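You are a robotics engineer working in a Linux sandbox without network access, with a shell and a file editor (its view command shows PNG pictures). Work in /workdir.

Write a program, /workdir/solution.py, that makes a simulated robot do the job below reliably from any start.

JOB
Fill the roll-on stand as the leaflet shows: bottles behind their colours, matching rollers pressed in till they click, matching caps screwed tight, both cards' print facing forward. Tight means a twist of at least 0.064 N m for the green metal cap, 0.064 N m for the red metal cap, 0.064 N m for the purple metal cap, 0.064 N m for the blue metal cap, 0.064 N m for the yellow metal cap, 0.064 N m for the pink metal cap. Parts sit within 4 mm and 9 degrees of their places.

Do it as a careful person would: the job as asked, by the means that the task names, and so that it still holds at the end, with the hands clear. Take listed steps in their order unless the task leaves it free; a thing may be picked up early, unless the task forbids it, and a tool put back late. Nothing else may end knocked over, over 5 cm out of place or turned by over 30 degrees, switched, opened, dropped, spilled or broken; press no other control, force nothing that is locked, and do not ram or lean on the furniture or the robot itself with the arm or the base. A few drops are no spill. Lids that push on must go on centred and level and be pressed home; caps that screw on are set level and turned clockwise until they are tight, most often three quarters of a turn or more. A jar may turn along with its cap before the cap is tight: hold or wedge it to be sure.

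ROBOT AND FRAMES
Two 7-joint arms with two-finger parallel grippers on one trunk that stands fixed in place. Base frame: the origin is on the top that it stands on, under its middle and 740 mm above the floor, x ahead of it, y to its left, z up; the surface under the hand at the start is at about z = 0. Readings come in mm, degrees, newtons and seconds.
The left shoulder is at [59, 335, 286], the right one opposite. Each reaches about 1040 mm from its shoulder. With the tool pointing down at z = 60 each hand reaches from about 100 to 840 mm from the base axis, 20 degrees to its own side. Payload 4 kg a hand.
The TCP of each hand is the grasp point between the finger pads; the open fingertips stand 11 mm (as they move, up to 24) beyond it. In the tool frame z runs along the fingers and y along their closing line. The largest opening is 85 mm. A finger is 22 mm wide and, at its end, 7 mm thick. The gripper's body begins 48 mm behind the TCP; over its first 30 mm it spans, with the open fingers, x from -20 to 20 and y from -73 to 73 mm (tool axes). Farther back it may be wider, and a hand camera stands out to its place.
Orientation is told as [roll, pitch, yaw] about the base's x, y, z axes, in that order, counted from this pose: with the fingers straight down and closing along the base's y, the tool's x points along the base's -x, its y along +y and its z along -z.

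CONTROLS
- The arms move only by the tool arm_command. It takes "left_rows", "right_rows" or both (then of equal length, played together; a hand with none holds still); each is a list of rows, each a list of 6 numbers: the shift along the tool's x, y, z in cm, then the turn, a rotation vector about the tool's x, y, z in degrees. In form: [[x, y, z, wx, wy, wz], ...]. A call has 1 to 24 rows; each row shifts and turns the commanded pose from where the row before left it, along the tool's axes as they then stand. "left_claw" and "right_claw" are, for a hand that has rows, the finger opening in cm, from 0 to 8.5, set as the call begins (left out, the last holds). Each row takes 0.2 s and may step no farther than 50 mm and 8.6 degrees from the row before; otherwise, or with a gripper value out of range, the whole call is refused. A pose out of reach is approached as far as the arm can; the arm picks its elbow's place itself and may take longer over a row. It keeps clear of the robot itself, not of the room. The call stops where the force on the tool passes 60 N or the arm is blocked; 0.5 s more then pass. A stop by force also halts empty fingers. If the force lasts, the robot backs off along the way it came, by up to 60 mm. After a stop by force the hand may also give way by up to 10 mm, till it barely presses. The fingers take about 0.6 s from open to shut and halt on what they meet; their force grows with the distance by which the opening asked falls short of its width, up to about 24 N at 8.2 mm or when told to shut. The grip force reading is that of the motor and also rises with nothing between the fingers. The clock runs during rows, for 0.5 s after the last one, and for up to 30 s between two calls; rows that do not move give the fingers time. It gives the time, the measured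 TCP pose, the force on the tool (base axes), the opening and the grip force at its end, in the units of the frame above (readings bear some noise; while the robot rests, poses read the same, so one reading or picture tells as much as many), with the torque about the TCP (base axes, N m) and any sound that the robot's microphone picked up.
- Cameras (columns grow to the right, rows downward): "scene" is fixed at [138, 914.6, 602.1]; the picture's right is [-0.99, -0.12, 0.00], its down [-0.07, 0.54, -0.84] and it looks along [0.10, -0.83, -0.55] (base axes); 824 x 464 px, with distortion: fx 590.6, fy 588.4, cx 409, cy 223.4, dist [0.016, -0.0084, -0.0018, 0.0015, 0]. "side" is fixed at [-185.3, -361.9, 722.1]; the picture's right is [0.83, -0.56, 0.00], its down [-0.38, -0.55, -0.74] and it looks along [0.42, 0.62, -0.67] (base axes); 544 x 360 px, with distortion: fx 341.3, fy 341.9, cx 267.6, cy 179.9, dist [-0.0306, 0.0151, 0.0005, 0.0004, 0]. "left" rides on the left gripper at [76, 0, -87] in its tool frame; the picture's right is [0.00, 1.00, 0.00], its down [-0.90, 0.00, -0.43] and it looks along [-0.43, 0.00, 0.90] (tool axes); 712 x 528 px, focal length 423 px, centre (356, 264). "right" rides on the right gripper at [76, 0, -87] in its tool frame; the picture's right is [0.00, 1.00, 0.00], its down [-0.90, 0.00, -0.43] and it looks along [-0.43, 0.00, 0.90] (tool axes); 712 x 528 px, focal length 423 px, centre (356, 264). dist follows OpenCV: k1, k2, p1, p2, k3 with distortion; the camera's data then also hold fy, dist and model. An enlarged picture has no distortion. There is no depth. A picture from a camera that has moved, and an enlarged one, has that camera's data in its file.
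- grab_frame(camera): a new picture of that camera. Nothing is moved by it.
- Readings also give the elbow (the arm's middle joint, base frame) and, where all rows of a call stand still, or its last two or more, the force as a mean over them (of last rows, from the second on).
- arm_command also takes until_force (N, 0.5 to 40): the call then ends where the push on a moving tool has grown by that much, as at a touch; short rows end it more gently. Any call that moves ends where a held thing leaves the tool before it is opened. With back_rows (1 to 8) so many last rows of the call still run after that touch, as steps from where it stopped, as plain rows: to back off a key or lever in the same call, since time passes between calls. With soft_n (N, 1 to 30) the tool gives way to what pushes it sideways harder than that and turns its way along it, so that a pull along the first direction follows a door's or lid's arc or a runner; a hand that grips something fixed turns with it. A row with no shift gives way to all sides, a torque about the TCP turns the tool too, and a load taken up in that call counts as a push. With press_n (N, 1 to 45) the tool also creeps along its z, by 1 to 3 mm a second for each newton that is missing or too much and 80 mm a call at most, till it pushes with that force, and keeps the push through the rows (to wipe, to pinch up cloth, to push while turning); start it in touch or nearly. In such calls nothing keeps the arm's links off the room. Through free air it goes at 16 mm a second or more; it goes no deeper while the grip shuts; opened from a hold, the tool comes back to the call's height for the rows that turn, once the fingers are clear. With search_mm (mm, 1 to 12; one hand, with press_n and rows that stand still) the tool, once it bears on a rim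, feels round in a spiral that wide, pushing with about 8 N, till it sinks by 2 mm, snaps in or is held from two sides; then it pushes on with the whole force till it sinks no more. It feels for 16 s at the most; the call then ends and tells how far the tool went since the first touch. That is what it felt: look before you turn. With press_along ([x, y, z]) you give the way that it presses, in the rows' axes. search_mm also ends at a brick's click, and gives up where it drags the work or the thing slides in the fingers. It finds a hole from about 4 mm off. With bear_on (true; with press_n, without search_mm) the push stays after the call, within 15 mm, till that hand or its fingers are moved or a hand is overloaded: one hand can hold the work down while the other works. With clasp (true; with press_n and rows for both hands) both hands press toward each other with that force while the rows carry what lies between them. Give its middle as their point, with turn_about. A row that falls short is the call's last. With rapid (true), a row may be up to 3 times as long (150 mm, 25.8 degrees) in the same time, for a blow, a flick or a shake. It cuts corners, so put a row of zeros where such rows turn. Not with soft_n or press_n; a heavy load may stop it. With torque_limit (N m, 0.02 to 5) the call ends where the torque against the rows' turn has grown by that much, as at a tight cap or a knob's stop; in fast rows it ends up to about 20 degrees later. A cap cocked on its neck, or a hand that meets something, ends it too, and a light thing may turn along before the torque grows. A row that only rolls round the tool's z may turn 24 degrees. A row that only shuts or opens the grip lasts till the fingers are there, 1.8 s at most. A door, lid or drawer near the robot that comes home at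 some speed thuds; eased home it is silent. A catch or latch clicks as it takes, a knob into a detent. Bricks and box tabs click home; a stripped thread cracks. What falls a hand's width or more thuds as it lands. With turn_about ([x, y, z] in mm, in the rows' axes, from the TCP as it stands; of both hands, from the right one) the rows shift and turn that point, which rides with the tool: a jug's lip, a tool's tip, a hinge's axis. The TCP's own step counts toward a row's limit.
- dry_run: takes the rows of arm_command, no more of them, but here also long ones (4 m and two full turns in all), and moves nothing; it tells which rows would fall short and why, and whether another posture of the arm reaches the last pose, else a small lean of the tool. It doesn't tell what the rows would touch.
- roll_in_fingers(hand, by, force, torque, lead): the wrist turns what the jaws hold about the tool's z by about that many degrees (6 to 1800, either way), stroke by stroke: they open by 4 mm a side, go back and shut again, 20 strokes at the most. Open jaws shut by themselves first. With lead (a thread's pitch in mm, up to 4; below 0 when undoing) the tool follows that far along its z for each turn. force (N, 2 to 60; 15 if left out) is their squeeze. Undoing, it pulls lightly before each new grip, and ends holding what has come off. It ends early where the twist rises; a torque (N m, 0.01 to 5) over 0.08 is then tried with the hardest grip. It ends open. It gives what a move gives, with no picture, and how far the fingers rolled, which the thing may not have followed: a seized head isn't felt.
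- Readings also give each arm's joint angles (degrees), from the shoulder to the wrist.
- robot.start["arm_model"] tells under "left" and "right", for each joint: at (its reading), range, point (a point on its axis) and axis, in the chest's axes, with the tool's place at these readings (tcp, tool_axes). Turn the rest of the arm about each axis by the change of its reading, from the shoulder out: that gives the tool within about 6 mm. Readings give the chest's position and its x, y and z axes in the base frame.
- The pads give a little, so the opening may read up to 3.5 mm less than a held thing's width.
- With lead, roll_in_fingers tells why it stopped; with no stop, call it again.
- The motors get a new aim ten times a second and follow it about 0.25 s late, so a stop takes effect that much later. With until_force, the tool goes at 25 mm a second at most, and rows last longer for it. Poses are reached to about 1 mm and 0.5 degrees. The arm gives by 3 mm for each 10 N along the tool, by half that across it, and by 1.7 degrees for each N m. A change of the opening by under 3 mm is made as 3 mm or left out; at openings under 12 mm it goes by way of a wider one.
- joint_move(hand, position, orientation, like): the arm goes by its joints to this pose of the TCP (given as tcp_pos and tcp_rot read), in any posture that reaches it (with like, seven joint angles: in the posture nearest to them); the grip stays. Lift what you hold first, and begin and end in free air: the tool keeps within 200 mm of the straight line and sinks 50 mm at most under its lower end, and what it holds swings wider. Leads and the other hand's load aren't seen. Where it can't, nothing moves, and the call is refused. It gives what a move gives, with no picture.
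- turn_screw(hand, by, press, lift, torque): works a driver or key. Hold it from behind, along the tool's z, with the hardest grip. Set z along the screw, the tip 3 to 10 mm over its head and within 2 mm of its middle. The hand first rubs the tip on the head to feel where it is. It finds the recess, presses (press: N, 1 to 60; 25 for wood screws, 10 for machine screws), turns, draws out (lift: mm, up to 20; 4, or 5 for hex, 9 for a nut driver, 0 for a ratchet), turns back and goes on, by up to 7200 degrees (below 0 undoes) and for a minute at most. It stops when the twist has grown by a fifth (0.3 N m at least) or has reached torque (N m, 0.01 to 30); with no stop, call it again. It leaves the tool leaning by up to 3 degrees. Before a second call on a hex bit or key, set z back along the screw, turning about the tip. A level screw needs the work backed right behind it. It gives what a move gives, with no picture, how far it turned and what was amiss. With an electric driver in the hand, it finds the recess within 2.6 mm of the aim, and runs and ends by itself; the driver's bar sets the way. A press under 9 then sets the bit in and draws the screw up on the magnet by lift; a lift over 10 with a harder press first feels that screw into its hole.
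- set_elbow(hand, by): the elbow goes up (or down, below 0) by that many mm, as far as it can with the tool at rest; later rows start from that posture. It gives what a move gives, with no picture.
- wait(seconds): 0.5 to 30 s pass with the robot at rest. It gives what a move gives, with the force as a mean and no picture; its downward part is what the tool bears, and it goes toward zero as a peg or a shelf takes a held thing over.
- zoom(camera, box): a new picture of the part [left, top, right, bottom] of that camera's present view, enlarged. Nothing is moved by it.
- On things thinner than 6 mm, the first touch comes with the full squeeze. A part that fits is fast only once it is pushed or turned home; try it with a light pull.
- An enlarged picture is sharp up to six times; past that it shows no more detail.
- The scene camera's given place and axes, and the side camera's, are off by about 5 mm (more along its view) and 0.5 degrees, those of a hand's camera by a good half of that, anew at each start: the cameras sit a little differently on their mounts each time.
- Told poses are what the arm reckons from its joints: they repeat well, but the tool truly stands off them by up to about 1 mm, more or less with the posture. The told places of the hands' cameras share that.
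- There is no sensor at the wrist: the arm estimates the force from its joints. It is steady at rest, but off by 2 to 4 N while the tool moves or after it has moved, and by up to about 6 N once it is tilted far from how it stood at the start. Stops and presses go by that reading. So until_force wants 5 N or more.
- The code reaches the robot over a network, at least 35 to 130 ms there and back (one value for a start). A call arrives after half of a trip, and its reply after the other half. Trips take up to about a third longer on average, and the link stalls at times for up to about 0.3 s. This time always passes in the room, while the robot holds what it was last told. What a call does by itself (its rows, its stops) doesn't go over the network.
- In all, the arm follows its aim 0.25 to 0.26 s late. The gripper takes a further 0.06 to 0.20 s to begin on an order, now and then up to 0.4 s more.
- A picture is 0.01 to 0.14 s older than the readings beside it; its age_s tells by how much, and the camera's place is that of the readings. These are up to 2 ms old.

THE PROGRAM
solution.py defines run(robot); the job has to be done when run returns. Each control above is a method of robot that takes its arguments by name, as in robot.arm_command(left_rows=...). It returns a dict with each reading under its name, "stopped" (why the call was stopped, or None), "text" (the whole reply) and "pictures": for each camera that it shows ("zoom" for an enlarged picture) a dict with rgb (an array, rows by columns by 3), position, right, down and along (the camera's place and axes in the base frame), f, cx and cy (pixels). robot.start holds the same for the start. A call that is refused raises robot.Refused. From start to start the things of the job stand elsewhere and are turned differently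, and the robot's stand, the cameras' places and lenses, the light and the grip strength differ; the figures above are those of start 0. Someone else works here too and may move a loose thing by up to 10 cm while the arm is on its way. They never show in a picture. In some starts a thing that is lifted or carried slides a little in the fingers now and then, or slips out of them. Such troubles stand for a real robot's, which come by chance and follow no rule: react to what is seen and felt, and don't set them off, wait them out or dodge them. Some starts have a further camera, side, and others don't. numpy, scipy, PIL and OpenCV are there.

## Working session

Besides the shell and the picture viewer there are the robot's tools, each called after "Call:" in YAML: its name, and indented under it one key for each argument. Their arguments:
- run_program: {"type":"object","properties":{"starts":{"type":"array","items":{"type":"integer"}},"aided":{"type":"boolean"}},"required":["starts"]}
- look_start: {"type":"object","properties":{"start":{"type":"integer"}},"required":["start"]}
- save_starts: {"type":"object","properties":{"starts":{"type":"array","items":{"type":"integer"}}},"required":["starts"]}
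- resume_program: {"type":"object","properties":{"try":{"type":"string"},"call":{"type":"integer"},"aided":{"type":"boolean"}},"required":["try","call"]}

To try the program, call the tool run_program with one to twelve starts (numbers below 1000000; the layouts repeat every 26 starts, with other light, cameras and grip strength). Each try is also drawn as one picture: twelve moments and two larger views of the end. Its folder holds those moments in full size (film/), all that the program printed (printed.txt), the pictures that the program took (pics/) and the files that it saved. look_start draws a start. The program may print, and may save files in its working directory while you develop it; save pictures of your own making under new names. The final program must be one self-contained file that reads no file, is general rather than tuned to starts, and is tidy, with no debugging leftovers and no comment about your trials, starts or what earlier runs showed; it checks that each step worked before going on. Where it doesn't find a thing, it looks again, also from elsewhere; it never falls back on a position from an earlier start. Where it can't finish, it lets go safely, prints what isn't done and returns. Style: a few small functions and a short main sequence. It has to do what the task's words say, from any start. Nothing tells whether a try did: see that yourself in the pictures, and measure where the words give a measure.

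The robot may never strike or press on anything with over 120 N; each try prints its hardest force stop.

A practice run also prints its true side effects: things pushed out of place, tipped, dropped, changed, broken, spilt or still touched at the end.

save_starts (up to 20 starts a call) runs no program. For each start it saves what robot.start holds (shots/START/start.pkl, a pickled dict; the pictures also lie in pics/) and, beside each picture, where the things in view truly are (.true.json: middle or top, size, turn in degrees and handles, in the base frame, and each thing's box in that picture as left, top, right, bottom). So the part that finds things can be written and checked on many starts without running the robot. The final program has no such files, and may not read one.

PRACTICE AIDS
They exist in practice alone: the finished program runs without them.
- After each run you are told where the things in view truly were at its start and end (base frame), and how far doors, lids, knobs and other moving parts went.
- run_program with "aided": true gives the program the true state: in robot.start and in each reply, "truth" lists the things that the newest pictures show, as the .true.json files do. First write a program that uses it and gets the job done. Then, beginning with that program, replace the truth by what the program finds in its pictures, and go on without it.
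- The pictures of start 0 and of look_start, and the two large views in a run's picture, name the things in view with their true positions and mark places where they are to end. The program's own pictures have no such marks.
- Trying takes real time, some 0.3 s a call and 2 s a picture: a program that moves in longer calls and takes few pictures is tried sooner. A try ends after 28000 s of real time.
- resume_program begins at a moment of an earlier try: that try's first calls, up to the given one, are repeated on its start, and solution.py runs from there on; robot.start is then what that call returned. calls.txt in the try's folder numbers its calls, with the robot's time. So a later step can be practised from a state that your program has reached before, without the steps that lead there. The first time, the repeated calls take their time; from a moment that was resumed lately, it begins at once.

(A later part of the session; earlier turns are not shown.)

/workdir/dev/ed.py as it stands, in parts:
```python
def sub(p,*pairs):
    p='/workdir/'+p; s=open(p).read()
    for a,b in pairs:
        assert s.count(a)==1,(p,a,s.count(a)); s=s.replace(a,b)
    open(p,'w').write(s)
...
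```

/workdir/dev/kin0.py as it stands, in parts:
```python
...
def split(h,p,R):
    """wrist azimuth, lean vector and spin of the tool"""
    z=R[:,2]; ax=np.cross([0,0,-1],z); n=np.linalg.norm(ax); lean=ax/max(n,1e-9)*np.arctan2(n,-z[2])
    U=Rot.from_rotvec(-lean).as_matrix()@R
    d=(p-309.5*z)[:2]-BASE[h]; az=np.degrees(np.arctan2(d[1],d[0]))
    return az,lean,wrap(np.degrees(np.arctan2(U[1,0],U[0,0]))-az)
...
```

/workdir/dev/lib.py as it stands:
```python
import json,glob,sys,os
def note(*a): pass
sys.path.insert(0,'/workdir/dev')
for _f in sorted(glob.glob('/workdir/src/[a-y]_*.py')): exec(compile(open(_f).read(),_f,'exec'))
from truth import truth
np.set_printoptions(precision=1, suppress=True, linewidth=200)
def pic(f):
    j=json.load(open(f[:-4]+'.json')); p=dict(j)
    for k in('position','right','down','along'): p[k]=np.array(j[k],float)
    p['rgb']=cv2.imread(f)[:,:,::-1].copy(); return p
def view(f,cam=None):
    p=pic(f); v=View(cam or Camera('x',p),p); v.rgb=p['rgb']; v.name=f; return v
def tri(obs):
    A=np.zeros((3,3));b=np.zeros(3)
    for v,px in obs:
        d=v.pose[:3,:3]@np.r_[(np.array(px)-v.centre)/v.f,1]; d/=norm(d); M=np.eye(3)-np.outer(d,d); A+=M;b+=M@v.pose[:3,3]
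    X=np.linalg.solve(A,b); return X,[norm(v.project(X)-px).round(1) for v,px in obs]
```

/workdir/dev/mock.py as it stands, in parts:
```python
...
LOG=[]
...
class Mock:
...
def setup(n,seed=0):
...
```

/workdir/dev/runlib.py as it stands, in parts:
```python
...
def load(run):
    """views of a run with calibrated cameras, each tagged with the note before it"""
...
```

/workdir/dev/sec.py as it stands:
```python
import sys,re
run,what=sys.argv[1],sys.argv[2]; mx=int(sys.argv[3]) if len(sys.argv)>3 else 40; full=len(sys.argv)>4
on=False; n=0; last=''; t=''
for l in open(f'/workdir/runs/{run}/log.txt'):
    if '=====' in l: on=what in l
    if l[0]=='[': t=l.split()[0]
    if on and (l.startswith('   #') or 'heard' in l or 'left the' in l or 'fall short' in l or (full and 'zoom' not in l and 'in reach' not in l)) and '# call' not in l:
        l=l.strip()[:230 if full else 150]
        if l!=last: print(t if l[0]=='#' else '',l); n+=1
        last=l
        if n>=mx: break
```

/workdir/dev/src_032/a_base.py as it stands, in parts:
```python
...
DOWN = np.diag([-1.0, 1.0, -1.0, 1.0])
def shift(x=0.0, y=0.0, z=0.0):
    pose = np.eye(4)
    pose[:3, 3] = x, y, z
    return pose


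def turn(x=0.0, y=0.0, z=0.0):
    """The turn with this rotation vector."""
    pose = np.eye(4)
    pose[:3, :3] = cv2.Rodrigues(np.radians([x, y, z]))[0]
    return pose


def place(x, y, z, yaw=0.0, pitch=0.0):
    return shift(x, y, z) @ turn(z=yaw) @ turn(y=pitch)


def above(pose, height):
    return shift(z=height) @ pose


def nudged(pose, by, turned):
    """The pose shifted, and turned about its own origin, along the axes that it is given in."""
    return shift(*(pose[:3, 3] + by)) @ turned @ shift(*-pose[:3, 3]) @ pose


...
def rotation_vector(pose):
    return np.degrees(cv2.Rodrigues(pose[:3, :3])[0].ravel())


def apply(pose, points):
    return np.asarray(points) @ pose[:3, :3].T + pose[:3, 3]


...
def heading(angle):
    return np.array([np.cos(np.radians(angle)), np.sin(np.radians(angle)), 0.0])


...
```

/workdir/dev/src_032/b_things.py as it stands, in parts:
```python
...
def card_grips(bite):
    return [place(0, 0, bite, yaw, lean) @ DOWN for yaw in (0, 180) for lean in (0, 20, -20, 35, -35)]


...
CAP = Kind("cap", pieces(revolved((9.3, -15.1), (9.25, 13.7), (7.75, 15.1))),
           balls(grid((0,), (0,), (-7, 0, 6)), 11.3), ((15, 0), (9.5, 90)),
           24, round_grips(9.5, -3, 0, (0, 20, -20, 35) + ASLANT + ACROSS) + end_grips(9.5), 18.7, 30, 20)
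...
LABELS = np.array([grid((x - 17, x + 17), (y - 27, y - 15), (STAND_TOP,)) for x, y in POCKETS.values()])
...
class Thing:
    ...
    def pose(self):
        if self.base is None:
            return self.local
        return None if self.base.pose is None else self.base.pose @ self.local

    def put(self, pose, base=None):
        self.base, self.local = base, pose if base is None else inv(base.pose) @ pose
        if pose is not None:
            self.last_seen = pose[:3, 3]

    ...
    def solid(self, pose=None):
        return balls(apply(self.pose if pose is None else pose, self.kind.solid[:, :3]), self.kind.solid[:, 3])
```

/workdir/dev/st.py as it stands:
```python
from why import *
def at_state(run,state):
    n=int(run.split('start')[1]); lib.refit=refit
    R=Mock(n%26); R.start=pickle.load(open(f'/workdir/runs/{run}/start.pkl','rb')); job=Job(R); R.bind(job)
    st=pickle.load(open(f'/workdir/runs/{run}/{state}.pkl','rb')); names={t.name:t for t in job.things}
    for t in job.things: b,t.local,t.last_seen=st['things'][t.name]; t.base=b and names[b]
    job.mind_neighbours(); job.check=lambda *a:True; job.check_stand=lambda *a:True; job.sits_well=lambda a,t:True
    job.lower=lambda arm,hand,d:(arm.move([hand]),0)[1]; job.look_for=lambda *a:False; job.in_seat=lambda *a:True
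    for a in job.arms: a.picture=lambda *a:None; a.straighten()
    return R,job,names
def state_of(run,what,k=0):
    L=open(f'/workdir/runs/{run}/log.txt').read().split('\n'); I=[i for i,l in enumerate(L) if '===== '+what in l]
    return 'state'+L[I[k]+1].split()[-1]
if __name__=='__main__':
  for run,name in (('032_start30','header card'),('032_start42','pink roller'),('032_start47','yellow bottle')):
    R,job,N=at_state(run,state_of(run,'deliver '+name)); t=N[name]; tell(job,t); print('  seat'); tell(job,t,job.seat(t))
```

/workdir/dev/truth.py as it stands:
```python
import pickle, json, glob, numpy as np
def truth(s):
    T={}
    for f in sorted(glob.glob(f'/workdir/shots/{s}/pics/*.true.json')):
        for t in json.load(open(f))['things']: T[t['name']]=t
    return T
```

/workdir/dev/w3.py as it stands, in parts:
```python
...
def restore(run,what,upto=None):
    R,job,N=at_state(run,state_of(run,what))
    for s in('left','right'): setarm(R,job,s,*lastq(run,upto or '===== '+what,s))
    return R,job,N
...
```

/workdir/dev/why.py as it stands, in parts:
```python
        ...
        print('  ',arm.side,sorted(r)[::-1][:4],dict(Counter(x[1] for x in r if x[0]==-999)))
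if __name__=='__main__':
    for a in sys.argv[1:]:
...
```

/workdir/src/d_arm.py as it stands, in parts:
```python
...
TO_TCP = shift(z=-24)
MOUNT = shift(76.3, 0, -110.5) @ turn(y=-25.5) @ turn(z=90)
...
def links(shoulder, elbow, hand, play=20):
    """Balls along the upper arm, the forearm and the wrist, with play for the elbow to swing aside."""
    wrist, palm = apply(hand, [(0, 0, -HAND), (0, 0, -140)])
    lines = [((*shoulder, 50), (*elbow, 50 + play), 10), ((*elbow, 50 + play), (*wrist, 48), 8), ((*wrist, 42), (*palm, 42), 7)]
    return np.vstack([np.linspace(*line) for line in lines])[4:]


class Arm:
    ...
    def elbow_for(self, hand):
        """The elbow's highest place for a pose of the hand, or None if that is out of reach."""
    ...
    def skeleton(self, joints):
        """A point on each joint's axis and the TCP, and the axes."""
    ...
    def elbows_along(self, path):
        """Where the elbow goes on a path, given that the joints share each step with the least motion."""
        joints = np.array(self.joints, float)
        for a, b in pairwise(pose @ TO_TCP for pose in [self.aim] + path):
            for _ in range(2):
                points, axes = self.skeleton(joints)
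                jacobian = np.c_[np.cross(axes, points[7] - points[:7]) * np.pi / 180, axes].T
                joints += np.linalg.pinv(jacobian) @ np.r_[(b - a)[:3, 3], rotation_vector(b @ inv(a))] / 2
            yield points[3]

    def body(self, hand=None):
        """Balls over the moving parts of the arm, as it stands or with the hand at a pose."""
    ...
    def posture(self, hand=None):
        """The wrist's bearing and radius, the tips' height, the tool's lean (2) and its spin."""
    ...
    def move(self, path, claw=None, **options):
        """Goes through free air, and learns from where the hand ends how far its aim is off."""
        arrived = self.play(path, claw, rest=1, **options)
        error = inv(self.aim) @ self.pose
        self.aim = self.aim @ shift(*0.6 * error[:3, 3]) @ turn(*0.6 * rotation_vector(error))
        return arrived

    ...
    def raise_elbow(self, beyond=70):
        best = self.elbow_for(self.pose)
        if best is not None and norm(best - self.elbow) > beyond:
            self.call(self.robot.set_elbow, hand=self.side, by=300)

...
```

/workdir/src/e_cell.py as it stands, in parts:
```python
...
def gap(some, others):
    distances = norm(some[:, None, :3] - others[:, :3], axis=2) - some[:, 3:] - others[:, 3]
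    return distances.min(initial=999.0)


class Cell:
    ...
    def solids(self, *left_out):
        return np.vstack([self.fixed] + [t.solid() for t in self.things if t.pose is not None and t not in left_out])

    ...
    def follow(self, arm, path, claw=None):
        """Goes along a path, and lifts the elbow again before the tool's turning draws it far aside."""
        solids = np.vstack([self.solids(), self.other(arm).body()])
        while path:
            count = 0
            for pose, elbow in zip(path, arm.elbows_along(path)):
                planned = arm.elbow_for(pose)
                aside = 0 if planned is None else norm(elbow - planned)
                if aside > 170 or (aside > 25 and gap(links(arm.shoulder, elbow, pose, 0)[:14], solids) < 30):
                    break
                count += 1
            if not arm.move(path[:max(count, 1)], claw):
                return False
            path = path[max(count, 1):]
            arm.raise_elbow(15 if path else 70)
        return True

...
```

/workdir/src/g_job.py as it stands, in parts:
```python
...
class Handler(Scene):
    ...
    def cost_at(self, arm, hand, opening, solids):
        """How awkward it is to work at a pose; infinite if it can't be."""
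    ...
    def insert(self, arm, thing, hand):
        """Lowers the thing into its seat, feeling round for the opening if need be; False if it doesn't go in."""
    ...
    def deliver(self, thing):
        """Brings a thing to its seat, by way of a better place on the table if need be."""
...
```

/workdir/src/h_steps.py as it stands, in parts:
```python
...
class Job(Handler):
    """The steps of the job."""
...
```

```bash
cd /workdir; cat > dev/w7.py <<'E'
import glob,re,numpy as np,collections
D=collections.defaultdict(list)
for f in sorted(glob.glob('/workdir/runs/03[34]_*/log.txt')):
    step='';seq=[]
    for l in open(f):
        if '=====' in l:
            if 'card' in step and seq: print(f[14:25],step,' | '.join(seq)[:260])
            seq=[]; step=l.split('=====')[1].split(); step=step[0]+' '+(step[2] if step[2]!='card' else step[1]+' card')
        if m:=re.search(r'# stand \[(.*)\] ([\d.]+)',l):
            x=np.array(list(map(float,m[1].split()))); D[step].append((float(m[2]),np.hypot(*x[:2]),abs(x[3]))); seq.append(f'{np.hypot(*x[:2]):.1f},{x[3]:.1f}@{m[2]}')
        if '# lowered' in l: seq.append('L'+l.split()[3])
    if 'card' in step and seq: print(f[14:25],step,' | '.join(seq)[:260])
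for k,v in D.items():
    v=np.array(v); print(k,len(v),'share pct',np.percentile(v[:,0],[1,5,25,50]).round(2),[ (lo,int(m.sum()),np.percentile(v[m,1],[50,90]).round(1).tolist()) for lo,hi in ((0,.35),(.35,.5),(.5,.65),(.65,2)) if (m:=(v[:,0]>lo)&(v[:,0]<=hi)).any()])
E
python3 dev/w7.py
```

```text
033_start52 deliver header card 0.4,-0.2@0.78 | 0.5,0.1@0.72 | L0.3
033_start52 deliver price card 0.5,-0.0@1.0 | 0.5,-0.2@0.85 | L1.4
033_start53 deliver header card 0.5,-0.1@0.75 | 0.3,0.0@0.71 | L0.4
033_start53 deliver price card 0.4,-0.1@0.97 | 0.1,0.0@0.88 | L0.4
033_start54 deliver header card 0.4,0.0@0.75 | 0.1,-0.0@0.69 | L-1.1
033_start54 deliver price card 0.4,-0.0@1.0 | 0.1,-0.0@0.85 | L0.4
033_start56 deliver header card 0.3,-0.1@0.72 | 0.0,-0.0@0.71 | L-0.5
033_start56 deliver price card 0.5,0.1@1.0 | 0.1,0.1@0.86 | L-0.5
033_start58 deliver header card 0.8,-0.4@0.71 | 0.2,-0.1@0.65 | L0.6
033_start58 deliver price card 0.4,0.1@0.9 | 0.3,-0.0@0.88 | L0.3
033_start60 deliver header card 0.5,0.0@0.69 | 0.1,-0.1@0.68 | L-0.6
033_start60 deliver price card 0.1,0.1@1.0 | 0.1,0.1@0.96 | L-0.5
033_start63 deliver header card 1.2,0.0@0.57 | 0.2,-0.1@0.56 | L0.0
033_start63 deliver price card 0.6,0.1@0.82 | 0.1,-0.1@0.89 | L-0.8
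033_start64 deliver header card 0.6,-0.1@0.93 | 0.4,0.1@0.71 | L-0.1
033_start65 deliver header card 1.3,0.2@0.75 | 0.8,-0.1@0.67 | L21.8 | L-0.1
033_start65 deliver price card 0.3,0.0@1.0 | 0.1,-0.1@0.86 | L-0.2
033_start66 deliver header card 0.5,0.0@0.68 | 0.4,-0.2@0.56 | L0.4
033_start66 deliver price card 0.1,0.2@0.86 | 0.1,-0.1@0.86 | L0.2
033_start73 deliver header card 1.2,-0.1@0.68 | 0.3,0.1@0.67 | L23.2 | L-0.9
034_start67 deliver header card 2.2,-0.2@0.56 | 0.1,0.0@0.57 | L23.6 | L23.5 | L-0.3
034_start67 deliver price card 1.6,-0.0@0.83 | 0.3,-0.1@0.86 | L0.2
034_start70 deliver header card 0.7,-0.1@0.65 | 0.0,0.1@0.56 | L-0.4
034_start70 deliver price card 0.7,-0.1@1.0 | 0.2,-0.1@0.9 | L-0.6
034_start71 deliver header card 0.9,-0.3@0.65 | 0.4,0.0@0.54 | L0.7
034_start71 deliver price card 0.6,-0.0@0.85 | 0.6,-0.1@0.81 | L0.2
034_start72 deliver header card 0.2,-0.1@0.71 | 0.2,-0.1@0.69 | L-0.6
034_start72 deliver price card 0.4,0.2@1.0 | 0.1,-0.1@0.86 | L3.4
034_start74 deliver header card 0.6,-1.0@0.32 | 2.9,-2.5@0.33 | 0.1,-0.1@0.96 | 0.9,-0.2@0.31 | 4.2,-3.3@0.26 | 0.2,-0.0@0.96 | 3.6,-2.5@0.33 | 4.6,-3.6@0.31 | 0.1,-0.0@0.94 | L-0.2 | 0.5,1.0@0.28 | 5.0,-3.5@0.39 | 2.5,0.6@0.46 | L23.5 | L23.7 | L23.6 | L23.7 | L23.8 | L23.5 | L23.7 | L23.4 
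034_start74 deliver price card 1.6,-0.2@0.89 | 0.2,-0.1@0.9 | L0.2
034_start76 deliver header card 0.7,-0.4@0.65 | 0.3,0.1@0.54 | L0.8
034_start77 deliver header card 1.4,-0.5@0.6 | 0.4,0.1@0.54 | L0.5
034_start77 deliver price card 0.4,-0.2@0.94 | 0.2,0.0@0.94 | L23.5 | L24.2 | L1.6
034_start84 deliver header card 0.6,-0.1@0.67 | 0.2,-0.1@0.56 | L-0.2
034_start84 deliver price card 0.1,0.2@0.92 | 0.1,0.0@0.79 | L-0.4
034_start86 deliver header card 1.7,-0.7@0.57 | 0.1,0.0@0.57 | L-0.8
034_start86 deliver price card 0.1,0.0@0.89 | 0.4,0.1@0.79 | L-1.1
034_start90 deliver header card 1.2,-0.3@0.61 | 0.4,0.1@0.53 | L0.1
034_start90 deliver price card 0.7,0.2@0.96 | 0.8,-0.1@0.92 | L0.7
034_start94 deliver header card 0.7,-0.1@0.62 | 0.4,-0.0@0.57 | L-0.1
034_start94 deliver price card 0.9,-0.1@0.94 | 0.1,0.0@0.86 | L0.5
034_start99 deliver header card 1.0,0.0@0.56 | 0.1,-0.0@0.54 | L22.6 | L-0.7
034_start99 deliver price card 0.5,1.0@1.0 | 0.2,-0.0@0.88 | L-0.3
deliver bottle 288 share pct [0.6  0.68 0.88 1.  ] [(0.5, 12, [0.3, 0.4]), (0.65, 276, [0.4, 1.0])]
deliver roller 282 share pct [0.43 0.5  0.61 0.81] [(0.35, 16, [0.8, 2.1]), (0.5, 80, [0.4, 1.3]), (0.65, 186, [0.4, 1.3])]
press roller 141 share pct [0.68 0.75 0.86 0.93] [(0.65, 141, [0.3, 0.8])]
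deliver cap 278 share pct [0.5  0.54 0.67 0.82] [(0.35, 8, [0.3, 1.1]), (0.5, 51, [0.3, 1.3]), (0.65, 219, [0.3, 1.1])]
screw cap 1408 share pct [0.47 0.51 0.75 0.89] [(0.35, 60, [0.3, 0.4]), (0.5, 201, [0.3, 0.6]), (0.65, 1147, [0.2, 0.5])]
deliver header card 58 share pct [0.27 0.31 0.56 0.65] [(0, 7, [2.9, 4.3]), (0.35, 2, [3.7, 4.7]), (0.5, 23, [0.4, 1.4]), (0.65, 26, [0.4, 1.0])]
deliver price card 40 share pct [0.79 0.81 0.86 0.89] [(0.65, 40, [0.3, 0.7])]
```

```bash
cd /workdir/runs/034_start74; grep -n "^[0-9]* 1553\.\|^[0-9]* 1556\." calls.txt; ls pics | tail -60 | tr '\n' ' '; grep -n "1553.1\|1556.7" log.txt | cut -c1-200; python3 ../../dev/sec.py 034_start74 'deliver header card' 100 | tail -42 | cut -c1-200
```

```text
1253:1253 1553.1 s arm_command
1254:1254 1553.1 s zoom
1255:1255 1556.7 s arm_command
1256:1256 1556.8 s zoom
843_zoom.json 843_zoom.png 849_zoom.json 849_zoom.png 856_zoom.json 856_zoom.png 858_zoom.json 858_zoom.png 859_zoom.json 859_zoom.png 874_zoom.json 874_zoom.png 880_zoom.json 880_zoom.png 883_zoom.json 883_zoom.png 889_zoom.json 889_zoom.png 895_zoom.json 895_zoom.png 901_zoom.json 901_zoom.png 908_zoom.json 908_zoom.png 915_zoom.json 915_zoom.png 921_zoom.json 921_zoom.png 926_zoom.json 926_zoom.png 932_zoom.json 932_zoom.png 935_zoom.json 935_zoom.png 938_zoom.json 938_zoom.png 941_zoom.json 941_zoom.png 948_zoom.json 948_zoom.png 954_zoom.json 954_zoom.png 960_zoom.json 960_zoom.png 968_zoom.json 968_zoom.png 975_zoom.json 975_zoom.png 981_zoom.json 981_zoom.png 986_zoom.json 986_zoom.png 990_zoom.json 990_zoom.png 993_zoom.json 993_zoom.png 996_zoom.json 996_zoom.png 999_zoom.json 999_zoom.png 1722:[1553.1] arm_c l n20 p[205.5 189.8 261.6] r[   0.  -35. -174.] F0.6 w2.4 J[ 58.  14.  45. 115. -19.  90. -10.]  
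1723:[1553.1] zoom {'camera': 'left', 'box': [277, 0, 712, 323]}
1726:[1556.7] arm_c l n3 p[210.1 185.8 199.9] r[   0.  -35. -178.] F-0.5 w2.4 J[ 55.  22.  42. 119. -22.  81.  -2.] {'until_force': 10} 
1727:[1556.7] zoom {'camera': 'left', 'box': [256, 0, 712, 338]}
[1501.1] # lowered to -0.2 aim -2.5
[1501.1] # set down header card True 2.4 [370.7 389.  138.8]
[1512.8] # check card holder [353.8 393.3  -0.3] [ 0.  -0.1 -0.2] [ 0.   0.  -0.4] 0.85
[1512.8] # no way header card left 51 False [-10.4 284.  138.9  19.3  -5.4 -95.3] [-27.9 276.9 142.   -1.9  19.9  33.5]
[1516.2] # make way right 30 4 129
[1524.5] # plan header card left 56 2 14 0 1 [-25.9 287.3 138.9  33.7  -9.5 -79.8] [-20.8 344.  142.   -3.4  34.8  26.4]
[1524.5] # check card holder [353.8 393.5  -0.1] [-0.1  0.2 -0. ] [0.  0.  0.7] 0.48
[1533.0] # check card holder [353.8 393.3  -0.3] [ 0.   0.  -0.2] [0.  0.  0.1] 0.81
[1533.0] # no way header card left 51 False [-10.4 284.1 138.9  19.3  -5.4 -95.3] [-27.9 276.9 142.   -1.9  19.9  33.5]
[1542.4] # plan header card left 56 2 14 0 1 [-25.9 287.5 138.9  33.7  -9.4 -79.7] [-20.8 344.  142.   -3.4  34.8  26.4]
[1542.4] # check card holder [354.4 393.2  -0.1] [ 0.5 -0.1 -0. ] [0.  0.  1.2] 0.46
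[1547.4] # took header card [ 0.2  0.4 -0.1] [-0.2 -0.2 -0.2] 2.4
[1553.1] # stand [ 0.2  0.5 -0.   1. ] 0.28
[1553.1] # stand [ 1.6 -4.7 -0.  -3.5] 0.39
[1556.7] # stand [-1.4  2.1 -0.   0.6] 0.46
[1559.5] # lowered to 23.5 aim 21.5
[1564.9] # lowered to 23.7 aim 21.5
[1570.2] # lowered to 23.6 aim 21.5
[1573.6] # lowered to 23.7 aim 21.5
[1578.0] # lowered to 23.8 aim 21.5
[1581.4] # lowered to 23.5 aim 21.5
[1585.0] # lowered to 23.7 aim 21.5
[1588.4] # lowered to 23.4 aim 21.5
[1592.8] # lowered to 23.8 aim 21.5
[1596.2] # lowered to 23.6 aim 21.5
[1599.6] # lowered to 23.5 aim 21.5
[1606.4] # lowered to 23.6 aim 21.5
[1618.1] # lowered to 23.5 aim 21.5
[1628.4] # lowered to 26.9 aim 23.5
[1631.1] # lowered to 26.8 aim 23.5
[1633.7] # lowered to 26.9 aim 23.5
[1643.2] # lowered to -0.1 aim -2.5
[1643.2] # set down header card True 2.4 [370.2 389.4 138.8]
[1653.6] # check card holder [353.3 393.7  -0.4] [-0.5  0.3 -0.3] [ 0.   0.  -0.3] 0.81
[1653.6] # no way header card left 51 False [-10.3 282.9 138.9  19.2  -5.5 -95.6] [-29.  283.9 142.   -0.9  20.   31.7]
[1659.1] # make way left 30 -102 92
[1662.9] # plan header card right 56 2 14 0 1 [ 64.3 593.6 138.9  33.7  -9.6   9.8] [ 58.3 618.3 142.   -1.6  35.  124.4]
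[1662.9] # check card holder [353.5 393.6  -0.2] [ 0.2 -0.  -0.1] [0.  0.  0.4] 0.62
[1667.9] # took header card [ 0.1 -0.3 -0.1] [ 0.   0.1 -0. ] 2.4
[1674.9] # stand [-0.   3.2 -0.   2.6] 0.71
[1678.3] # stand [-0.  -0.1 -0.   0.3] 0.72
[1687.5] # lowered to 0.1 aim -2.5
```

View /workdir/runs/034_start74/pics/1254_zoom.png

```text
The path /workdir/runs/034_start74/pics/1254_zoom.png does not exist. Please provide a valid path.
```

```bash
cd /workdir/runs/034_start74; ls pics/*.png | sed 's/.*\///' | sort -n | tail -32 | tr '\n' ' '
```

```text
1229_zoom.png 1233_zoom.png 1242_zoom.png 1247_zoom.png 1248_zoom.png 1249_zoom.png 1250_zoom.png 1255_zoom.png 1260_zoom.png 1261_zoom.png 1262_zoom.png 1263_zoom.png 1268_zoom.png 1273_zoom.png 1274_zoom.png 1275_zoom.png 1276_zoom.png 1297_zoom.png 1303_zoom.png 1307_zoom.png 1311_zoom.png 1318_zoom.png 1320_zoom.png 1421_zoom.png 1427_zoom.png 1435_zoom.png 1437_zoom.png 1455_zoom.png 1460_zoom.png 1468_zoom.png 1470_zoom.png 1491_zoom.png 
```

View /workdir/runs/034_start74/pics/1318_zoom.png

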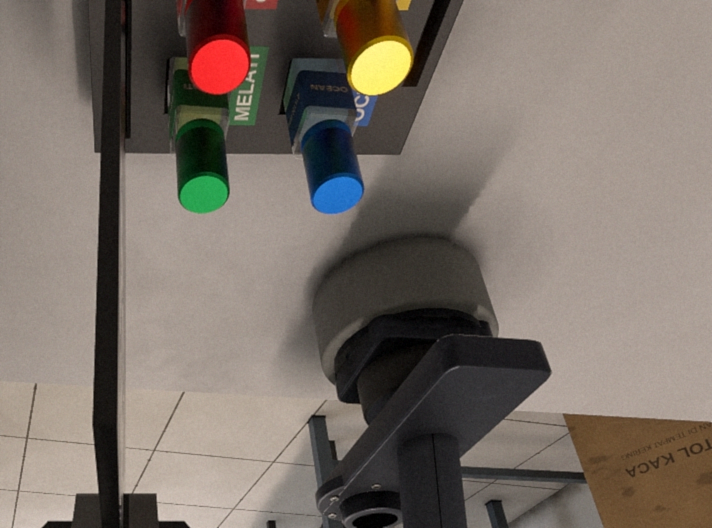

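```bash
cd /workdir/dev; export OMP_NUM_THREADS=1; cat > w8.py <<'E'
from lib import *
for name,seat,bite,depth in (('header',shift(0,55.5,83),59,24),('price',shift(0,-60,35),20,24)):
    for lean in (0,10,-10,20,-20,28,-28,35,-35):
        out=[]
        for off in (-25,0,25):
            hand=above(seat@turn(z=0)@place(off,0,bite,0,lean)@DOWN,38); L=apply(inv(hand@MOUNT),LABELS.mean(1)); u,v=(L[:,:2]/L[:,2:]).T
            out.append(int(((abs(u)<.8)&(abs(v)<.6)).sum()))
        print(name,lean,out)
E
python3 w8.py; grep -h "plan .* card" ../runs/03[34]*/log.txt | grep -v "no way" | awk '{print $3,$5,$6}' | sort | uniq -c | sort -k1nr | head -0; python3 - <<'E'
import glob,re,numpy as np,collections
C=collections.Counter()
for f in glob.glob('/workdir/runs/03[34]*/log.txt'):
    for l in open(f):
        if m:=re.search(r'# plan (\w+) card .*\[(.*)\] \[',l):
            p=list(map(float,m[2].split())); C[m[1],round(np.hypot(p[3],p[4]))]+=1
print(C)
E
```

```text
header 0 [6, 6, 6]
header 10 [6, 6, 6]
header -10 [6, 6, 6]
header 20 [6, 6, 6]
header -20 [6, 6, 4]
header 28 [6, 6, 6]
header -28 [6, 4, 4]
header 35 [6, 6, 6]
header -35 [4, 4, 2]
price 0 [6, 6, 6]
price 10 [6, 6, 6]
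price -10 [6, 6, 6]
price 20 [6, 6, 6]
price -20 [6, 6, 6]
price 28 [6, 6, 6]
price -28 [6, 6, 4]
price 35 [6, 6, 6]
price -35 [6, 6, 4]
Counter({('header', 0): 15, ('price', 20): 11, ('price', 0): 9, ('header', 35): 7, ('header', 20): 5})
```

```bash
cd /workdir/dev; export OMP_NUM_THREADS=1; cat > w6.py <<'E'
from w3 import *
np.set_printoptions(precision=0,suppress=True,linewidth=200)
for d in sorted(glob.glob(f'/workdir/runs/{sys.argv[1]}_start*')):
    try: F=pickle.load(open(f'{d}/found.pkl','rb'))['poses']; S=pickle.load(open(f'{d}/start.pkl','rb'))
    except Exception as e: continue
    R=Mock(0); R.start=S; job=Job(R); step='survey'; out=[]
    for l in open(f'{d}/log.txt'):
        if '=====' in l: step=l[11:].strip()
        m=re.search(r'\] (arm_c|set_e|roll_|joint) (\w) n(\d+) p\[([^]]*)\] r\[([^]]*)\].* w([\d.]+) J\[([^]]*)\]',l)
        if m:
            a=[a for a in job.arms if a.side[0]==m[2]][0]; q=np.array(list(map(float,m[7].split()))); p=list(map(float,m[4].split())); r=list(map(float,m[5].split()))
            e=apply(inv(F['leaflet']),a.skeleton(q)[0][3])
            if e[1]>int(sys.argv[2]):
                pl=a.elbow_for(place(*p,r[2],r[1])@turn(x=r[0])@DOWN@inv(TO_TCP)); pl=None if pl is None else round(apply(inv(F['leaflet']),pl)[1])
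                out.append(f'{step}: {m[1]} n{m[3]} z{p[2]:.0f} y{e[1]:.0f} plan {pl}')
    if out: print(d[14:],len(out),out[:7])
E
timeout 500 python3 w6.py '03[34]' 140
```

```text
033_start53 1 ['deliver purple roller: arm_c n16 z173 y157 plan 12']
033_start54 8 ['deliver green roller: arm_c n21 z138 y154 plan -8', 'deliver green roller: arm_c n2 z141 y158 plan -7', 'deliver green roller: arm_c n2 z141 y154 plan -10', 'deliver green roller: arm_c n2 z141 y154 plan -11', 'deliver green roller: arm_c n2 z145 y156 plan -11', 'deliver green roller: arm_c n2 z144 y152 plan -11', 'deliver green roller: arm_c n2 z141 y157 plan -6']
033_start58 3 ['deliver red roller: arm_c n22 z136 y159 plan -9', 'deliver blue roller: arm_c n23 z136 y165 plan -12', 'deliver pink roller: arm_c n2 z138 y160 plan 16']
033_start63 2 ['deliver yellow roller: arm_c n5 z72 y156 plan 33', 'deliver green roller: arm_c n16 z81 y147 plan 21']
033_start65 4 ['deliver red roller: arm_c n10 z88 y142 plan 20', 'deliver yellow roller: arm_c n19 z135 y155 plan -28', 'deliver pink roller: arm_c n15 z137 y159 plan -24', 'deliver red cap: arm_c n13 z84 y147 plan 2']
033_start68 2 ['deliver purple roller: arm_c n16 z139 y149 plan -3', 'deliver blue roller: arm_c n3 z77 y147 plan 44']
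034_start67 6 ['deliver pink roller: arm_c n17 z95 y147 plan 22', 'deliver pink roller: arm_c n6 z76 y145 plan 51', 'deliver pink roller: arm_c n2 z71 y141 plan 58', 'deliver pink roller: arm_c n2 z27 y150 plan 65', 'deliver pink roller: arm_c n2 z27 y145 plan 64', 'deliver pink roller: arm_c n2 z27 y145 plan 64']
034_start71 1 ['deliver red roller: arm_c n3 z72 y144 plan 49']
034_start72 1 ['deliver red cap: arm_c n5 z70 y147 plan -9']
034_start84 4 ['deliver purple roller: arm_c n23 z175 y170 plan 2', 'deliver purple roller: arm_c n2 z174 y160 plan -5', 'deliver purple roller: arm_c n2 z164 y169 plan -3', 'deliver purple roller: arm_c n2 z158 y166 plan 2']
034_start86 2 ['deliver yellow roller: arm_c n18 z137 y153 plan -17', 'deliver pink cap: arm_c n20 z140 y146 plan None']
034_start94 6 ['deliver purple roller: arm_c n16 z138 y155 plan -1', 'deliver purple roller: arm_c n5 z134 y144 plan 44', 'deliver blue roller: arm_c n23 z139 y142 plan 43', 'deliver blue roller: arm_c n3 z39 y141 plan 55', 'deliver blue roller: arm_c n2 z27 y153 plan 57', 'deliver blue roller: arm_c n2 z27 y153 plan 57']
```

```bash
cd /workdir; cp -r src dev/src_034; export OMP_NUM_THREADS=1; python3 - <<'E'
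import sys; sys.path.insert(0,'dev')
from ed import *
sub('src/d_arm.py',('''        joints = np.array(self.joints, float)
        for a, b in pairwise(pose @ TO_TCP for pose in [self.aim] + path):
            for _ in range(2):
                points, axes = self.skeleton(joints)
                jacobian = np.c_[np.cross(axes, points[7] - points[:7]) * np.pi / 180, axes].T
                joints += np.linalg.pinv(jacobian) @ np.r_[(b - a)[:3, 3], rotation_vector(b @ inv(a))] / 2
            yield points[3]
''','''        joints = np.array(self.joints, float)
        points, axes = self.skeleton(joints)
        for a, b in pairwise(pose @ TO_TCP for pose in [self.aim] + path):
            for _ in range(5):
                jacobian = np.c_[np.cross(axes, points[7] - points[:7]) * np.pi / 180, axes].T
                joints += np.linalg.pinv(jacobian) @ np.r_[(b - a)[:3, 3], rotation_vector(b @ inv(a))] / 5
                points, axes = self.skeleton(joints)
            yield points[3]
'''))
sub('src/e_cell.py',('gap(links(arm.shoulder, elbow, pose, 0)[:14], solids) < 30','gap(links(arm.shoulder, elbow, pose, 45)[:14], solids) < 25'),
('''            if not arm.move(path[:max(count, 1)], claw):
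                return False
            path = path[max(count, 1):]
            arm.raise_elbow(15 if path else 70)
''','''            arrived, path = arm.move(path[:max(count, 1)], claw), path[max(count, 1):]
            arm.raise_elbow(70 if arrived and not path else 15)
            if not arrived:
                return False
'''))
sub('src/b_things.py',('[place(0, 0, bite, yaw, lean) @ DOWN for yaw in (0, 180) for lean in (0, 20, -20, 35, -35)]','[place(x, 0, bite, yaw, lean) @ DOWN for x, yaw, lean in product((0, 22, -22), (0, 180), (0, 20, -20, 35))]'))
E
./build.sh; cat dev/lib.py | head -30; cd dev; python3 w5.py | sed -n '18,28p'
```

```text
import json,glob,sys,os
def note(*a): pass
sys.path.insert(0,'/workdir/dev')
for _f in sorted(glob.glob('/workdir/src/[a-y]_*.py')): exec(compile(open(_f).read(),_f,'exec'))
from truth import truth
np.set_printoptions(precision=1, suppress=True, linewidth=200)
def pic(f):
    j=json.load(open(f[:-4]+'.json')); p=dict(j)
    for k in('position','right','down','along'): p[k]=np.array(j[k],float)
    p['rgb']=cv2.imread(f)[:,:,::-1].copy(); return p
def view(f,cam=None):
    p=pic(f); v=View(cam or Camera('x',p),p); v.rgb=p['rgb']; v.name=f; return v
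def tri(obs):
    A=np.zeros((3,3));b=np.zeros(3)
    for v,px in obs:
        d=v.pose[:3,:3]@np.r_[(np.array(px)-v.centre)/v.f,1]; d/=norm(d); M=np.eye(3)-np.outer(d,d); A+=M;b+=M@v.pose[:3,3]
    X=np.linalg.solve(A,b); return X,[norm(v.project(X)-px).round(1) for v,px in obs]
[364.  97. 176.] [ 21.  28. -33. 113.  -6.  16. -95.] pred [235.  45. 661.] plan [234. -38. 670.] 83 66
[357.  92. 175.] [ 14.  30. -38. 114. -10.  16. -93.] pred [238.  69. 656.] plan [234. -30. 670.] 100 66
[350.  87. 175.] [  8.  32. -44. 115. -13.  16. -92.] pred [241.  93. 649.] plan [232. -23. 669.] 118 67
[343.  82. 174.] [  3.  34. -48. 116. -16.  16. -91.] pred [243. 118. 640.] plan [230. -15. 667.] 136 58
[336.  76. 173.] [ -1.  37. -52. 117. -18.  17. -91.] pred [246. 142. 629.] plan [226.  -6. 665.] 155 33
[330.  71. 173.] [ -5.  40. -55. 118. -20.  17. -90.] pred [249. 166. 617.] plan [220.   3. 661.] 172 9
[323.  65. 172.] [ -9.  43. -57. 119. -22.  18. -90.] pred [253. 189. 603.] plan [214.  13. 657.] 189 -14
[323.  65. 144.] [ -8.  47. -56. 120. -21.  13. -88.] pred [235. 204. 582.] plan [191.  20. 643.] 199 -28
[323.  65. 117.] [ -7.  51. -55. 121. -20.   9. -86.] pred [217. 218. 558.] plan [167.  26. 626.] 209 -42
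real [327.3, 72.5, 174.9] [-5, 40, -55, 118, -20, 17, -90] [243. 170. 611.]
[(34, np.int64(16), 21, 23, 18), (34, np.int64(16), 21, 15, 18), (34, np.int64(16), 21, 45, 17), (54, np.int64(17), 21, 23, 19), (54, np.int64(17), 21, 15, 19), (54, np.int64(17), 21, 45, 18)]
```

```bash
cd /workdir/dev; export OMP_NUM_THREADS=1; cat > mc.py <<'E'
from mock import *
for n in map(int,sys.argv[1:]):
    LOG.clear(); t=time.time(); lib.refit=refit; R,job=setup(n)
    for p in job.parts: p.put(job.seat(p),job.stand)
    if job.holder.pose is None: print(n,'no holder'); continue
    ok=[job.deliver(c) for c in job.cards]
    print(n,ok,'noway',sum(l.startswith('no way') for l in LOG),[' '.join(l.split()[3:5])+' %d'%norm(list(map(float,re.search(r'\[(.*?)\]',l)[1].split()))[3:5]) for l in LOG if l.startswith('plan')],'cpu',round(time.time()-t),flush=True)
E
(timeout 550 python3 mc.py $(seq 0 2 25) > /tmp/a.txt &  timeout 550 python3 mc.py $(seq 1 2 25) > /tmp/b.txt; wait); cat /tmp/a.txt /tmp/b.txt | sort -n
```

```text
0 [True, True] noway 0 ['left 47 0', 'right 106 19'] cpu 3
1 [True, True] noway 3 ['right 48 20', 'right 88 20'] cpu 2
2 [True, True] noway 0 ['left 58 19', 'left 97 19'] cpu 2
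3 [True, True] noway 0 ['left 51 0', 'left 96 19'] cpu 3
4 [True, True] noway 9 ['left 62 20', 'left 89 20'] cpu 7
5 [True, True] noway 0 ['left 37 0', 'left 85 19'] cpu 2
6 [True, True] noway 0 ['left 38 0', 'right 80 19'] cpu 2
7 [True, True] noway 1 ['left 49 0', 'left 100 20'] cpu 2
8 [True, True] noway 0 ['right 51 0', 'right 85 19'] cpu 3
9 no holder
10 [True, True] noway 0 ['right 44 0', 'left 89 20'] cpu 2
11 [True, True] noway 0 ['left 45 0', 'left 93 20'] cpu 2
12 [True, True] noway 0 ['left 44 0', 'right 93 20'] cpu 2
13 [True, True] noway 0 ['left 47 0', 'right 94 20'] cpu 2
14 [True, True] noway 0 ['right 48 19', 'left 95 19'] cpu 2
15 [True, True] noway 0 ['left 47 0', 'left 95 19'] cpu 2
16 [True, True] noway 0 ['left 45 0', 'right 93 20'] cpu 2
17 [True, True] noway 3 ['left 52 20', 'left 90 20'] cpu 2
18 [True, True] noway 0 ['left 44 0', 'left 98 20'] cpu 2
19 [True, True] noway 0 ['left 40 0', 'left 85 19'] cpu 3
20 [True, True] noway 1 ['left 62 0', 'right 115 20'] cpu 2
21 [True, True] noway 0 ['right 56 0', 'left 114 20'] cpu 2
22 [True, True] noway 0 ['left 61 19', 'left 97 19'] cpu 2
23 [True, True] noway 0 ['left 40 0', 'left 84 19'] cpu 2
24 [True, False] noway 0 ['left 38 0'] cpu 1
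25 [True, True] noway 0 ['left 48 0', 'left 93 19'] cpu 3
```

```bash
cd /workdir/dev; export OMP_NUM_THREADS=1; cat > w5.py <<'E'
from w3 import *
R,job,N=restore('034_start76','deliver price card'); t=N['price card']
for g,k in zip(t.kind.grips,product((0, 22, -22), (0, 180), (0, 20, -20, 35))):
    print(k,[(why(job,arm,t.pose@g,16,[t]),why(job,arm,job.seat(t)@g,11,[t])) for arm in job.arms])
E
timeout 300 python3 w5.py
```

```text
(0, 0, 0) [((-1, 'header card'), (3, 'yellow cap')), ((-1, 'header card'), (3, 'yellow cap'))]
(0, 0, 20) [((-7, 'header card'), (-999, 'reach')), ((-7, 'header card'), (4, 'pink cap'))]
(0, 0, -20) [((-999, 'reach'), (4, 'blue cap')), ((16, 'card holder'), (-999, 'reach'))]
(0, 0, 35) [((-7, 'header card'), (-999, 'reach')), ((-7, 'header card'), (-999, 'spin'))]
(0, 180, 0) [((-1, 'header card'), (-999, 'spin')), ((-1, 'header card'), (3, 'yellow cap'))]
(0, 180, 20) [((-999, 'reach'), (-999, 'spin')), ((16, 'card holder'), (-999, 'reach'))]
(0, 180, -20) [((-7, 'header card'), (-999, 'reach')), ((-7, 'header card'), (4, 'pink cap'))]
(0, 180, 35) [((-999, 'reach'), (-999, 'spin')), ((14, 'card holder'), (-999, 'reach'))]
(22, 0, 0) [((-7, 'header card'), (3, 'yellow cap')), ((-7, 'header card'), (3, 'yellow cap'))]
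(22, 0, 20) [((-7, 'header card'), (-999, 'reach')), ((-7, 'header card'), (-3, 'pink cap'))]
(22, 0, -20) [((-999, 'reach'), (-2, 'yellow cap')), ((1, 'header card'), (-999, 'reach'))]
(22, 0, 35) [((-7, 'header card'), (-999, 'reach')), ((-7, 'header card'), (-999, 'spin'))]
(22, 180, 0) [((-7, 'header card'), (-999, 'spin')), ((-7, 'header card'), (3, 'yellow cap'))]
(22, 180, 20) [((-999, 'reach'), (-999, 'spin')), ((1, 'header card'), (-999, 'reach'))]
(22, 180, -20) [((-7, 'header card'), (-999, 'reach')), ((-7, 'header card'), (-3, 'pink cap'))]
(22, 180, 35) [((-999, 'reach'), (-999, 'spin')), ((15, 'card holder'), (-999, 'reach'))]
(-22, 0, 0) [((20, 'card holder'), (3, 'yellow cap')), ((20, 'card holder'), (-999, 'reach'))]
(-22, 0, 20) [((-7, 'header card'), (-2, 'yellow cap')), ((-7, 'header card'), (-2, 'yellow cap'))]
(-22, 0, -20) [((-999, 'reach'), (-3, 'blue cap')), ((16, 'card holder'), (-999, 'reach'))]
(-22, 0, 35) [((-7, 'header card'), (-999, 'reach')), ((-7, 'header card'), (-999, 'spin'))]
(-22, 180, 0) [((20, 'card holder'), (-999, 'spin')), ((20, 'card holder'), (-999, 'reach'))]
(-22, 180, 20) [((-999, 'reach'), (-999, 'spin')), ((16, 'card holder'), (-999, 'reach'))]
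(-22, 180, -20) [((-7, 'header card'), (-999, 'spin')), ((-7, 'header card'), (-2, 'yellow cap'))]
(-22, 180, 35) [((-999, 'reach'), (-999, 'reach')), ((14, 'card holder'), (-999, 'reach'))]
```

```bash
cd /workdir/dev; export OMP_NUM_THREADS=1; cat >> w5.py <<'E'
print(job.deliver(t)); print('\n'.join(LOG[-8:]))
g=t.kind.grips[16]; a=job.arms[0]
from mock import *
R,job=setup(24)
for p in job.parts+job.cards[:1]: p.put(job.seat(p),job.stand)
t=job.cards[1]; a=job.arms[0]; print(job.stand.pose[:3,3],job.holder.pose[:3,3]); print(why(job,a,t.pose@g,16,[t]),why(job,a,job.seat(t)@g,11,[t]),a.posture(t.pose@g),a.posture(job.seat(t)@g))
E
timeout 300 python3 w5.py | tail -n +25
```

```text
True
make way left 30 -90 104
plan price card right 65 2 14 0 1 [ 59.5 684.4  52.    0.   -0.   30.2] [ 72.7 531.4  54.3   0.   -0.   13.3]
took price card [-0.  0. -0.] [0. 0. 0.] 2
[274.7 151.1  -0.7] [423.9 236.3   0. ]
(16, 'header card') (0, 'yellow cap') [ 59.5 682.8  52.    0.   -0.   31.1] [ 72.9 528.6  54.3   0.   -0.   15. ]
```

```bash
cd /workdir/dev; export OMP_NUM_THREADS=1; cat > mc.py <<'E'
from mock import *
K=int(sys.argv[1])
for n in map(int,sys.argv[2:]):
  res=[]
  for k in range(K):
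    LOG.clear(); t=time.time(); lib.refit=refit; R,job=setup(n); rng=np.random.default_rng(100*n+k)
    for p in job.parts: p.put(above(job.seat(p),-4*(p.kind is CAP)),job.stand)
    if job.holder.pose is None: break
    if k:
        x=(job.holder,job.stand)[k%2]; P=x.pose
        for _ in range(50):
            Q=nudged(P,rng.uniform(30,100)*heading(rng.uniform(0,360)),turn(z=rng.uniform(-15,15)))
            if gap(x.solid(Q),job.solids(x,*job.parts,*job.cards))>8: x.put(Q); break
    ok=[job.deliver(c) for c in job.cards]
    res.append(''.join('.X'[not o] for o in ok)+('' if all(ok) else f" {k} h{job.holder.pose[:2,3].round()} s{job.stand.pose[:2,3].round()}"))
  print(n,res,flush=True)
E
(timeout 550 python3 mc.py 7 $(seq 0 2 25) > /tmp/a.txt &  timeout 550 python3 mc.py 7 $(seq 1 2 25) > /tmp/b.txt; wait); cat /tmp/a.txt /tmp/b.txt | sort -n; grep -h "moved\|someone" ../runs/03[34]*/printed.txt | head; ls ../runs/034_start74
```

```text
0 ['..', '..', '..', '..', '..', '..', '..']
1 ['..', '.X 1 h[450. 230.] s[218. 303.]', '..', '..', '..', '.X 5 h[450. 230.] s[149. 211.]', '..']
2 ['..', '..', '..', '..', '..', '..', '..']
3 ['..', '..', '..', '..', '..', '..', '..']
4 ['..', '..', '..', '..', '..', 'XX 5 h[368. 289.] s[165. -10.]', '..']
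5 ['..', '..', '..', '..', '..', '..', '..']
6 ['..', '..', '..', '..', '..', '..', '..']
7 ['..', '..', '..', '..', '..', '..', '..']
8 ['..', '..', '..', '..', '..', '..', '..']
9 []
10 ['..', '..', '..', '..', '..', '..', '..']
11 ['..', '..', '..', '..', '..', '.X 5 h[520. 253.] s[189. 227.]', '..']
12 ['..', '..', '..', '..', '..', '..', '..']
13 ['..', '..', '..', '..', '..', '..', '..']
14 ['..', '..', '..', '..', '..', '..', '..']
15 ['..', '..', '..', '..', '..', '.X 5 h[550. 256.] s[163. 207.]', '..']
16 ['..', '..', '..', '..', '..', '.X 5 h[513. 265.] s[236. 281.]', '..']
17 ['..', '.X 1 h[ 394. -258.] s[ 230. -288.]', '.X 2 h[ 393. -297.] s[ 250. -342.]', '.X 3 h[ 394. -258.] s[ 249. -296.]', '.X 4 h[ 402. -357.] s[ 250. -342.]', '.X 5 h[ 394. -258.] s[ 209. -334.]', '.X 6 h[ 371. -291.] s[ 250. -342.]']
18 ['..', '..', '..', '..', '..', '..', '..']
19 ['..', '..', '..', '..', '..', '..', '..']
20 ['..', '..', '..', '..', '..', '..', '..']
21 ['..', '.X 1 h[ 311. -263.] s[ 176. -477.]', '..', '.X 3 h[ 311. -263.] s[ 148. -559.]', '..', '..', '..']
22 ['..', '..', '..', '..', '..', '..', '..']
23 ['..', '..', '..', '.X 3 h[387. 271.] s[252. 185.]', '..', '..', '..']
24 ['..', '..', '..', '..', '..', '..', '.X 6 h[405. 195.] s[275. 151.]']
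25 ['..', '..', '..', '..', '..', '..', '..']
calls.txt
film
film.png
found.pkl
log.txt
pics
printed.txt
solution.py
start.pkl
state102.pkl
state1048.pkl
state1102.pkl
state1152.pkl
state132.pkl
state1384.pkl
state163.pkl
state197.pkl
state234.pkl
state264.pkl
state299.pkl
state348.pkl
state396.pkl
state430.pkl
state461.pkl
state511.pkl
state538.pkl
state544.pkl
state550.pkl
state556.pkl
state562.pkl
state568.pkl
state574.pkl
state604.pkl
state635.pkl
state667.pkl
state726.pkl
state784.pkl
state819.pkl
state879.pkl
state935.pkl
state989.pkl
```

```bash
cd /workdir/dev; export OMP_NUM_THREADS=1; cat > mc2.py <<'E'
from why import *
def make(n,k):
    LOG.clear(); lib.refit=refit; R,job=setup(n); rng=np.random.default_rng(100*n+k)
    for p in job.parts: p.put(above(job.seat(p),-4*(p.kind is CAP)),job.stand)
    if k:
        x=(job.holder,job.stand)[k%2]; P=x.pose
        for _ in range(50):
            Q=nudged(P,rng.uniform(30,100)*heading(rng.uniform(0,360)),turn(z=rng.uniform(-15,15)))
            if gap(x.solid(Q),job.solids(x,*job.parts,*job.cards))>8: x.put(Q); break
    return R,job
CASES=[(1,1),(1,5),(4,5),(11,5),(15,5),(16,5),(17,1),(17,2),(17,3),(17,4),(17,5),(17,6),(21,1),(21,3),(23,3),(24,6)]
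if __name__=='__main__':
  for n,k in CASES:
    R,job=make(n,k); h,t=job.cards; h.put(job.seat(h),job.stand); out=[]
    for arm in job.arms:
        A=[];B=[]
        for x,yaw,lean in product((0,22,-22,33,-33),(0,180),range(-50,51,5)):
            g=place(x,0,20,yaw,lean)@DOWN
            a=job.cost_at(arm,t.pose@g,16,job.solids(t))<1e9; b=job.cost_at(arm,job.seat(t)@g,11,job.solids(t))<1e9
            if a: A.append((x,yaw,lean))
            if b: B.append((x,yaw,lean))
        out.append((arm.side,len(A),len(B),[c for c in A if c in B][:9]))
    print(n,k,out,flush=True)
E
timeout 550 python3 mc2.py; cd ..; for f in runs/03[0-4]*/log.txt; do awk -v f=$f '/=====/{s=$3" "$4" "$5} /# locate/&&s{print f,$3,$4}' $f | uniq; done | awk '{print $2,$3}' | sed 's/^\(red\|green\|blue\|pink\|purple\|yellow\) //' | sort | uniq -c; grep -h "# stand" runs/03[0-4]*/log.txt | awk '$NF<0.2' | wc -l;  grep -l "# stand.* 0\.[01][0-9]*$" runs/03[0-4]*/log.txt
```

```text
1 1 [('right', 35, 3, [(-22, 0, 0), (-33, 0, 5)]), ('left', 205, 2, [(-33, 0, -50), (-33, 0, -45)])]
1 5 [('right', 35, 3, []), ('left', 205, 0, [])]
4 5 [('right', 35, 38, [(0, 0, 0), (0, 0, 5), (0, 0, 10), (0, 0, 15), (0, 0, 20), (22, 0, -5), (22, 0, 0), (22, 0, 5), (-22, 0, 0)]), ('left', 186, 46, [(0, 0, -20), (0, 0, -15), (0, 0, -10), (0, 0, -5), (0, 0, 0), (0, 0, 5), (0, 0, 10), (0, 0, 15), (0, 0, 20)])]
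11 5 [('right', 60, 2, []), ('left', 198, 2, [(-33, 0, -45)])]
15 5 [('right', 54, 4, []), ('left', 194, 2, [])]
16 5 [('right', 59, 9, []), ('left', 210, 3, [(33, 180, -50), (-33, 0, -50), (-33, 0, -45)])]
17 1 [('right', 173, 4, [(-33, 0, -50), (-33, 0, -45)]), ('left', 94, 1, [(-33, 180, 5)])]
17 2 [('right', 38, 4, [(-33, 0, -50), (-33, 0, -45)]), ('left', 32, 14, [])]
17 3 [('right', 44, 4, [(-33, 0, -50), (-33, 0, -45)]), ('left', 26, 19, [(-33, 180, 5)])]
17 4 [('right', 16, 4, [(33, 180, -50), (33, 180, -45)]), ('left', 0, 14, [])]
17 5 [('right', 199, 2, [(33, 180, -50), (33, 180, -45)]), ('left', 94, 0, [])]
17 6 [('right', 16, 4, [(-33, 0, -50), (-33, 0, -45)]), ('left', 1, 14, [])]
21 1 [('right', 96, 4, []), ('left', 110, 0, [])]
21 3 [('right', 106, 13, [(0, 0, 5), (0, 180, -5), (33, 0, 0), (33, 180, -50), (33, 180, -45), (33, 180, 0)]), ('left', 110, 2, [])]
23 3 [('right', 14, 21, [(-33, 0, 0)]), ('left', 51, 11, [(33, 180, -50), (33, 180, -45)])]
24 6 [('right', 0, 24, []), ('left', 26, 26, [])]
     10 bottle
      2 cap
      2 card holder
      1 price card
     23 roller
45
runs/030_start11/log.txt
runs/030_start13/log.txt
runs/030_start17/log.txt
runs/030_start18/log.txt
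runs/030_start19/log.txt
runs/030_start20/log.txt
```

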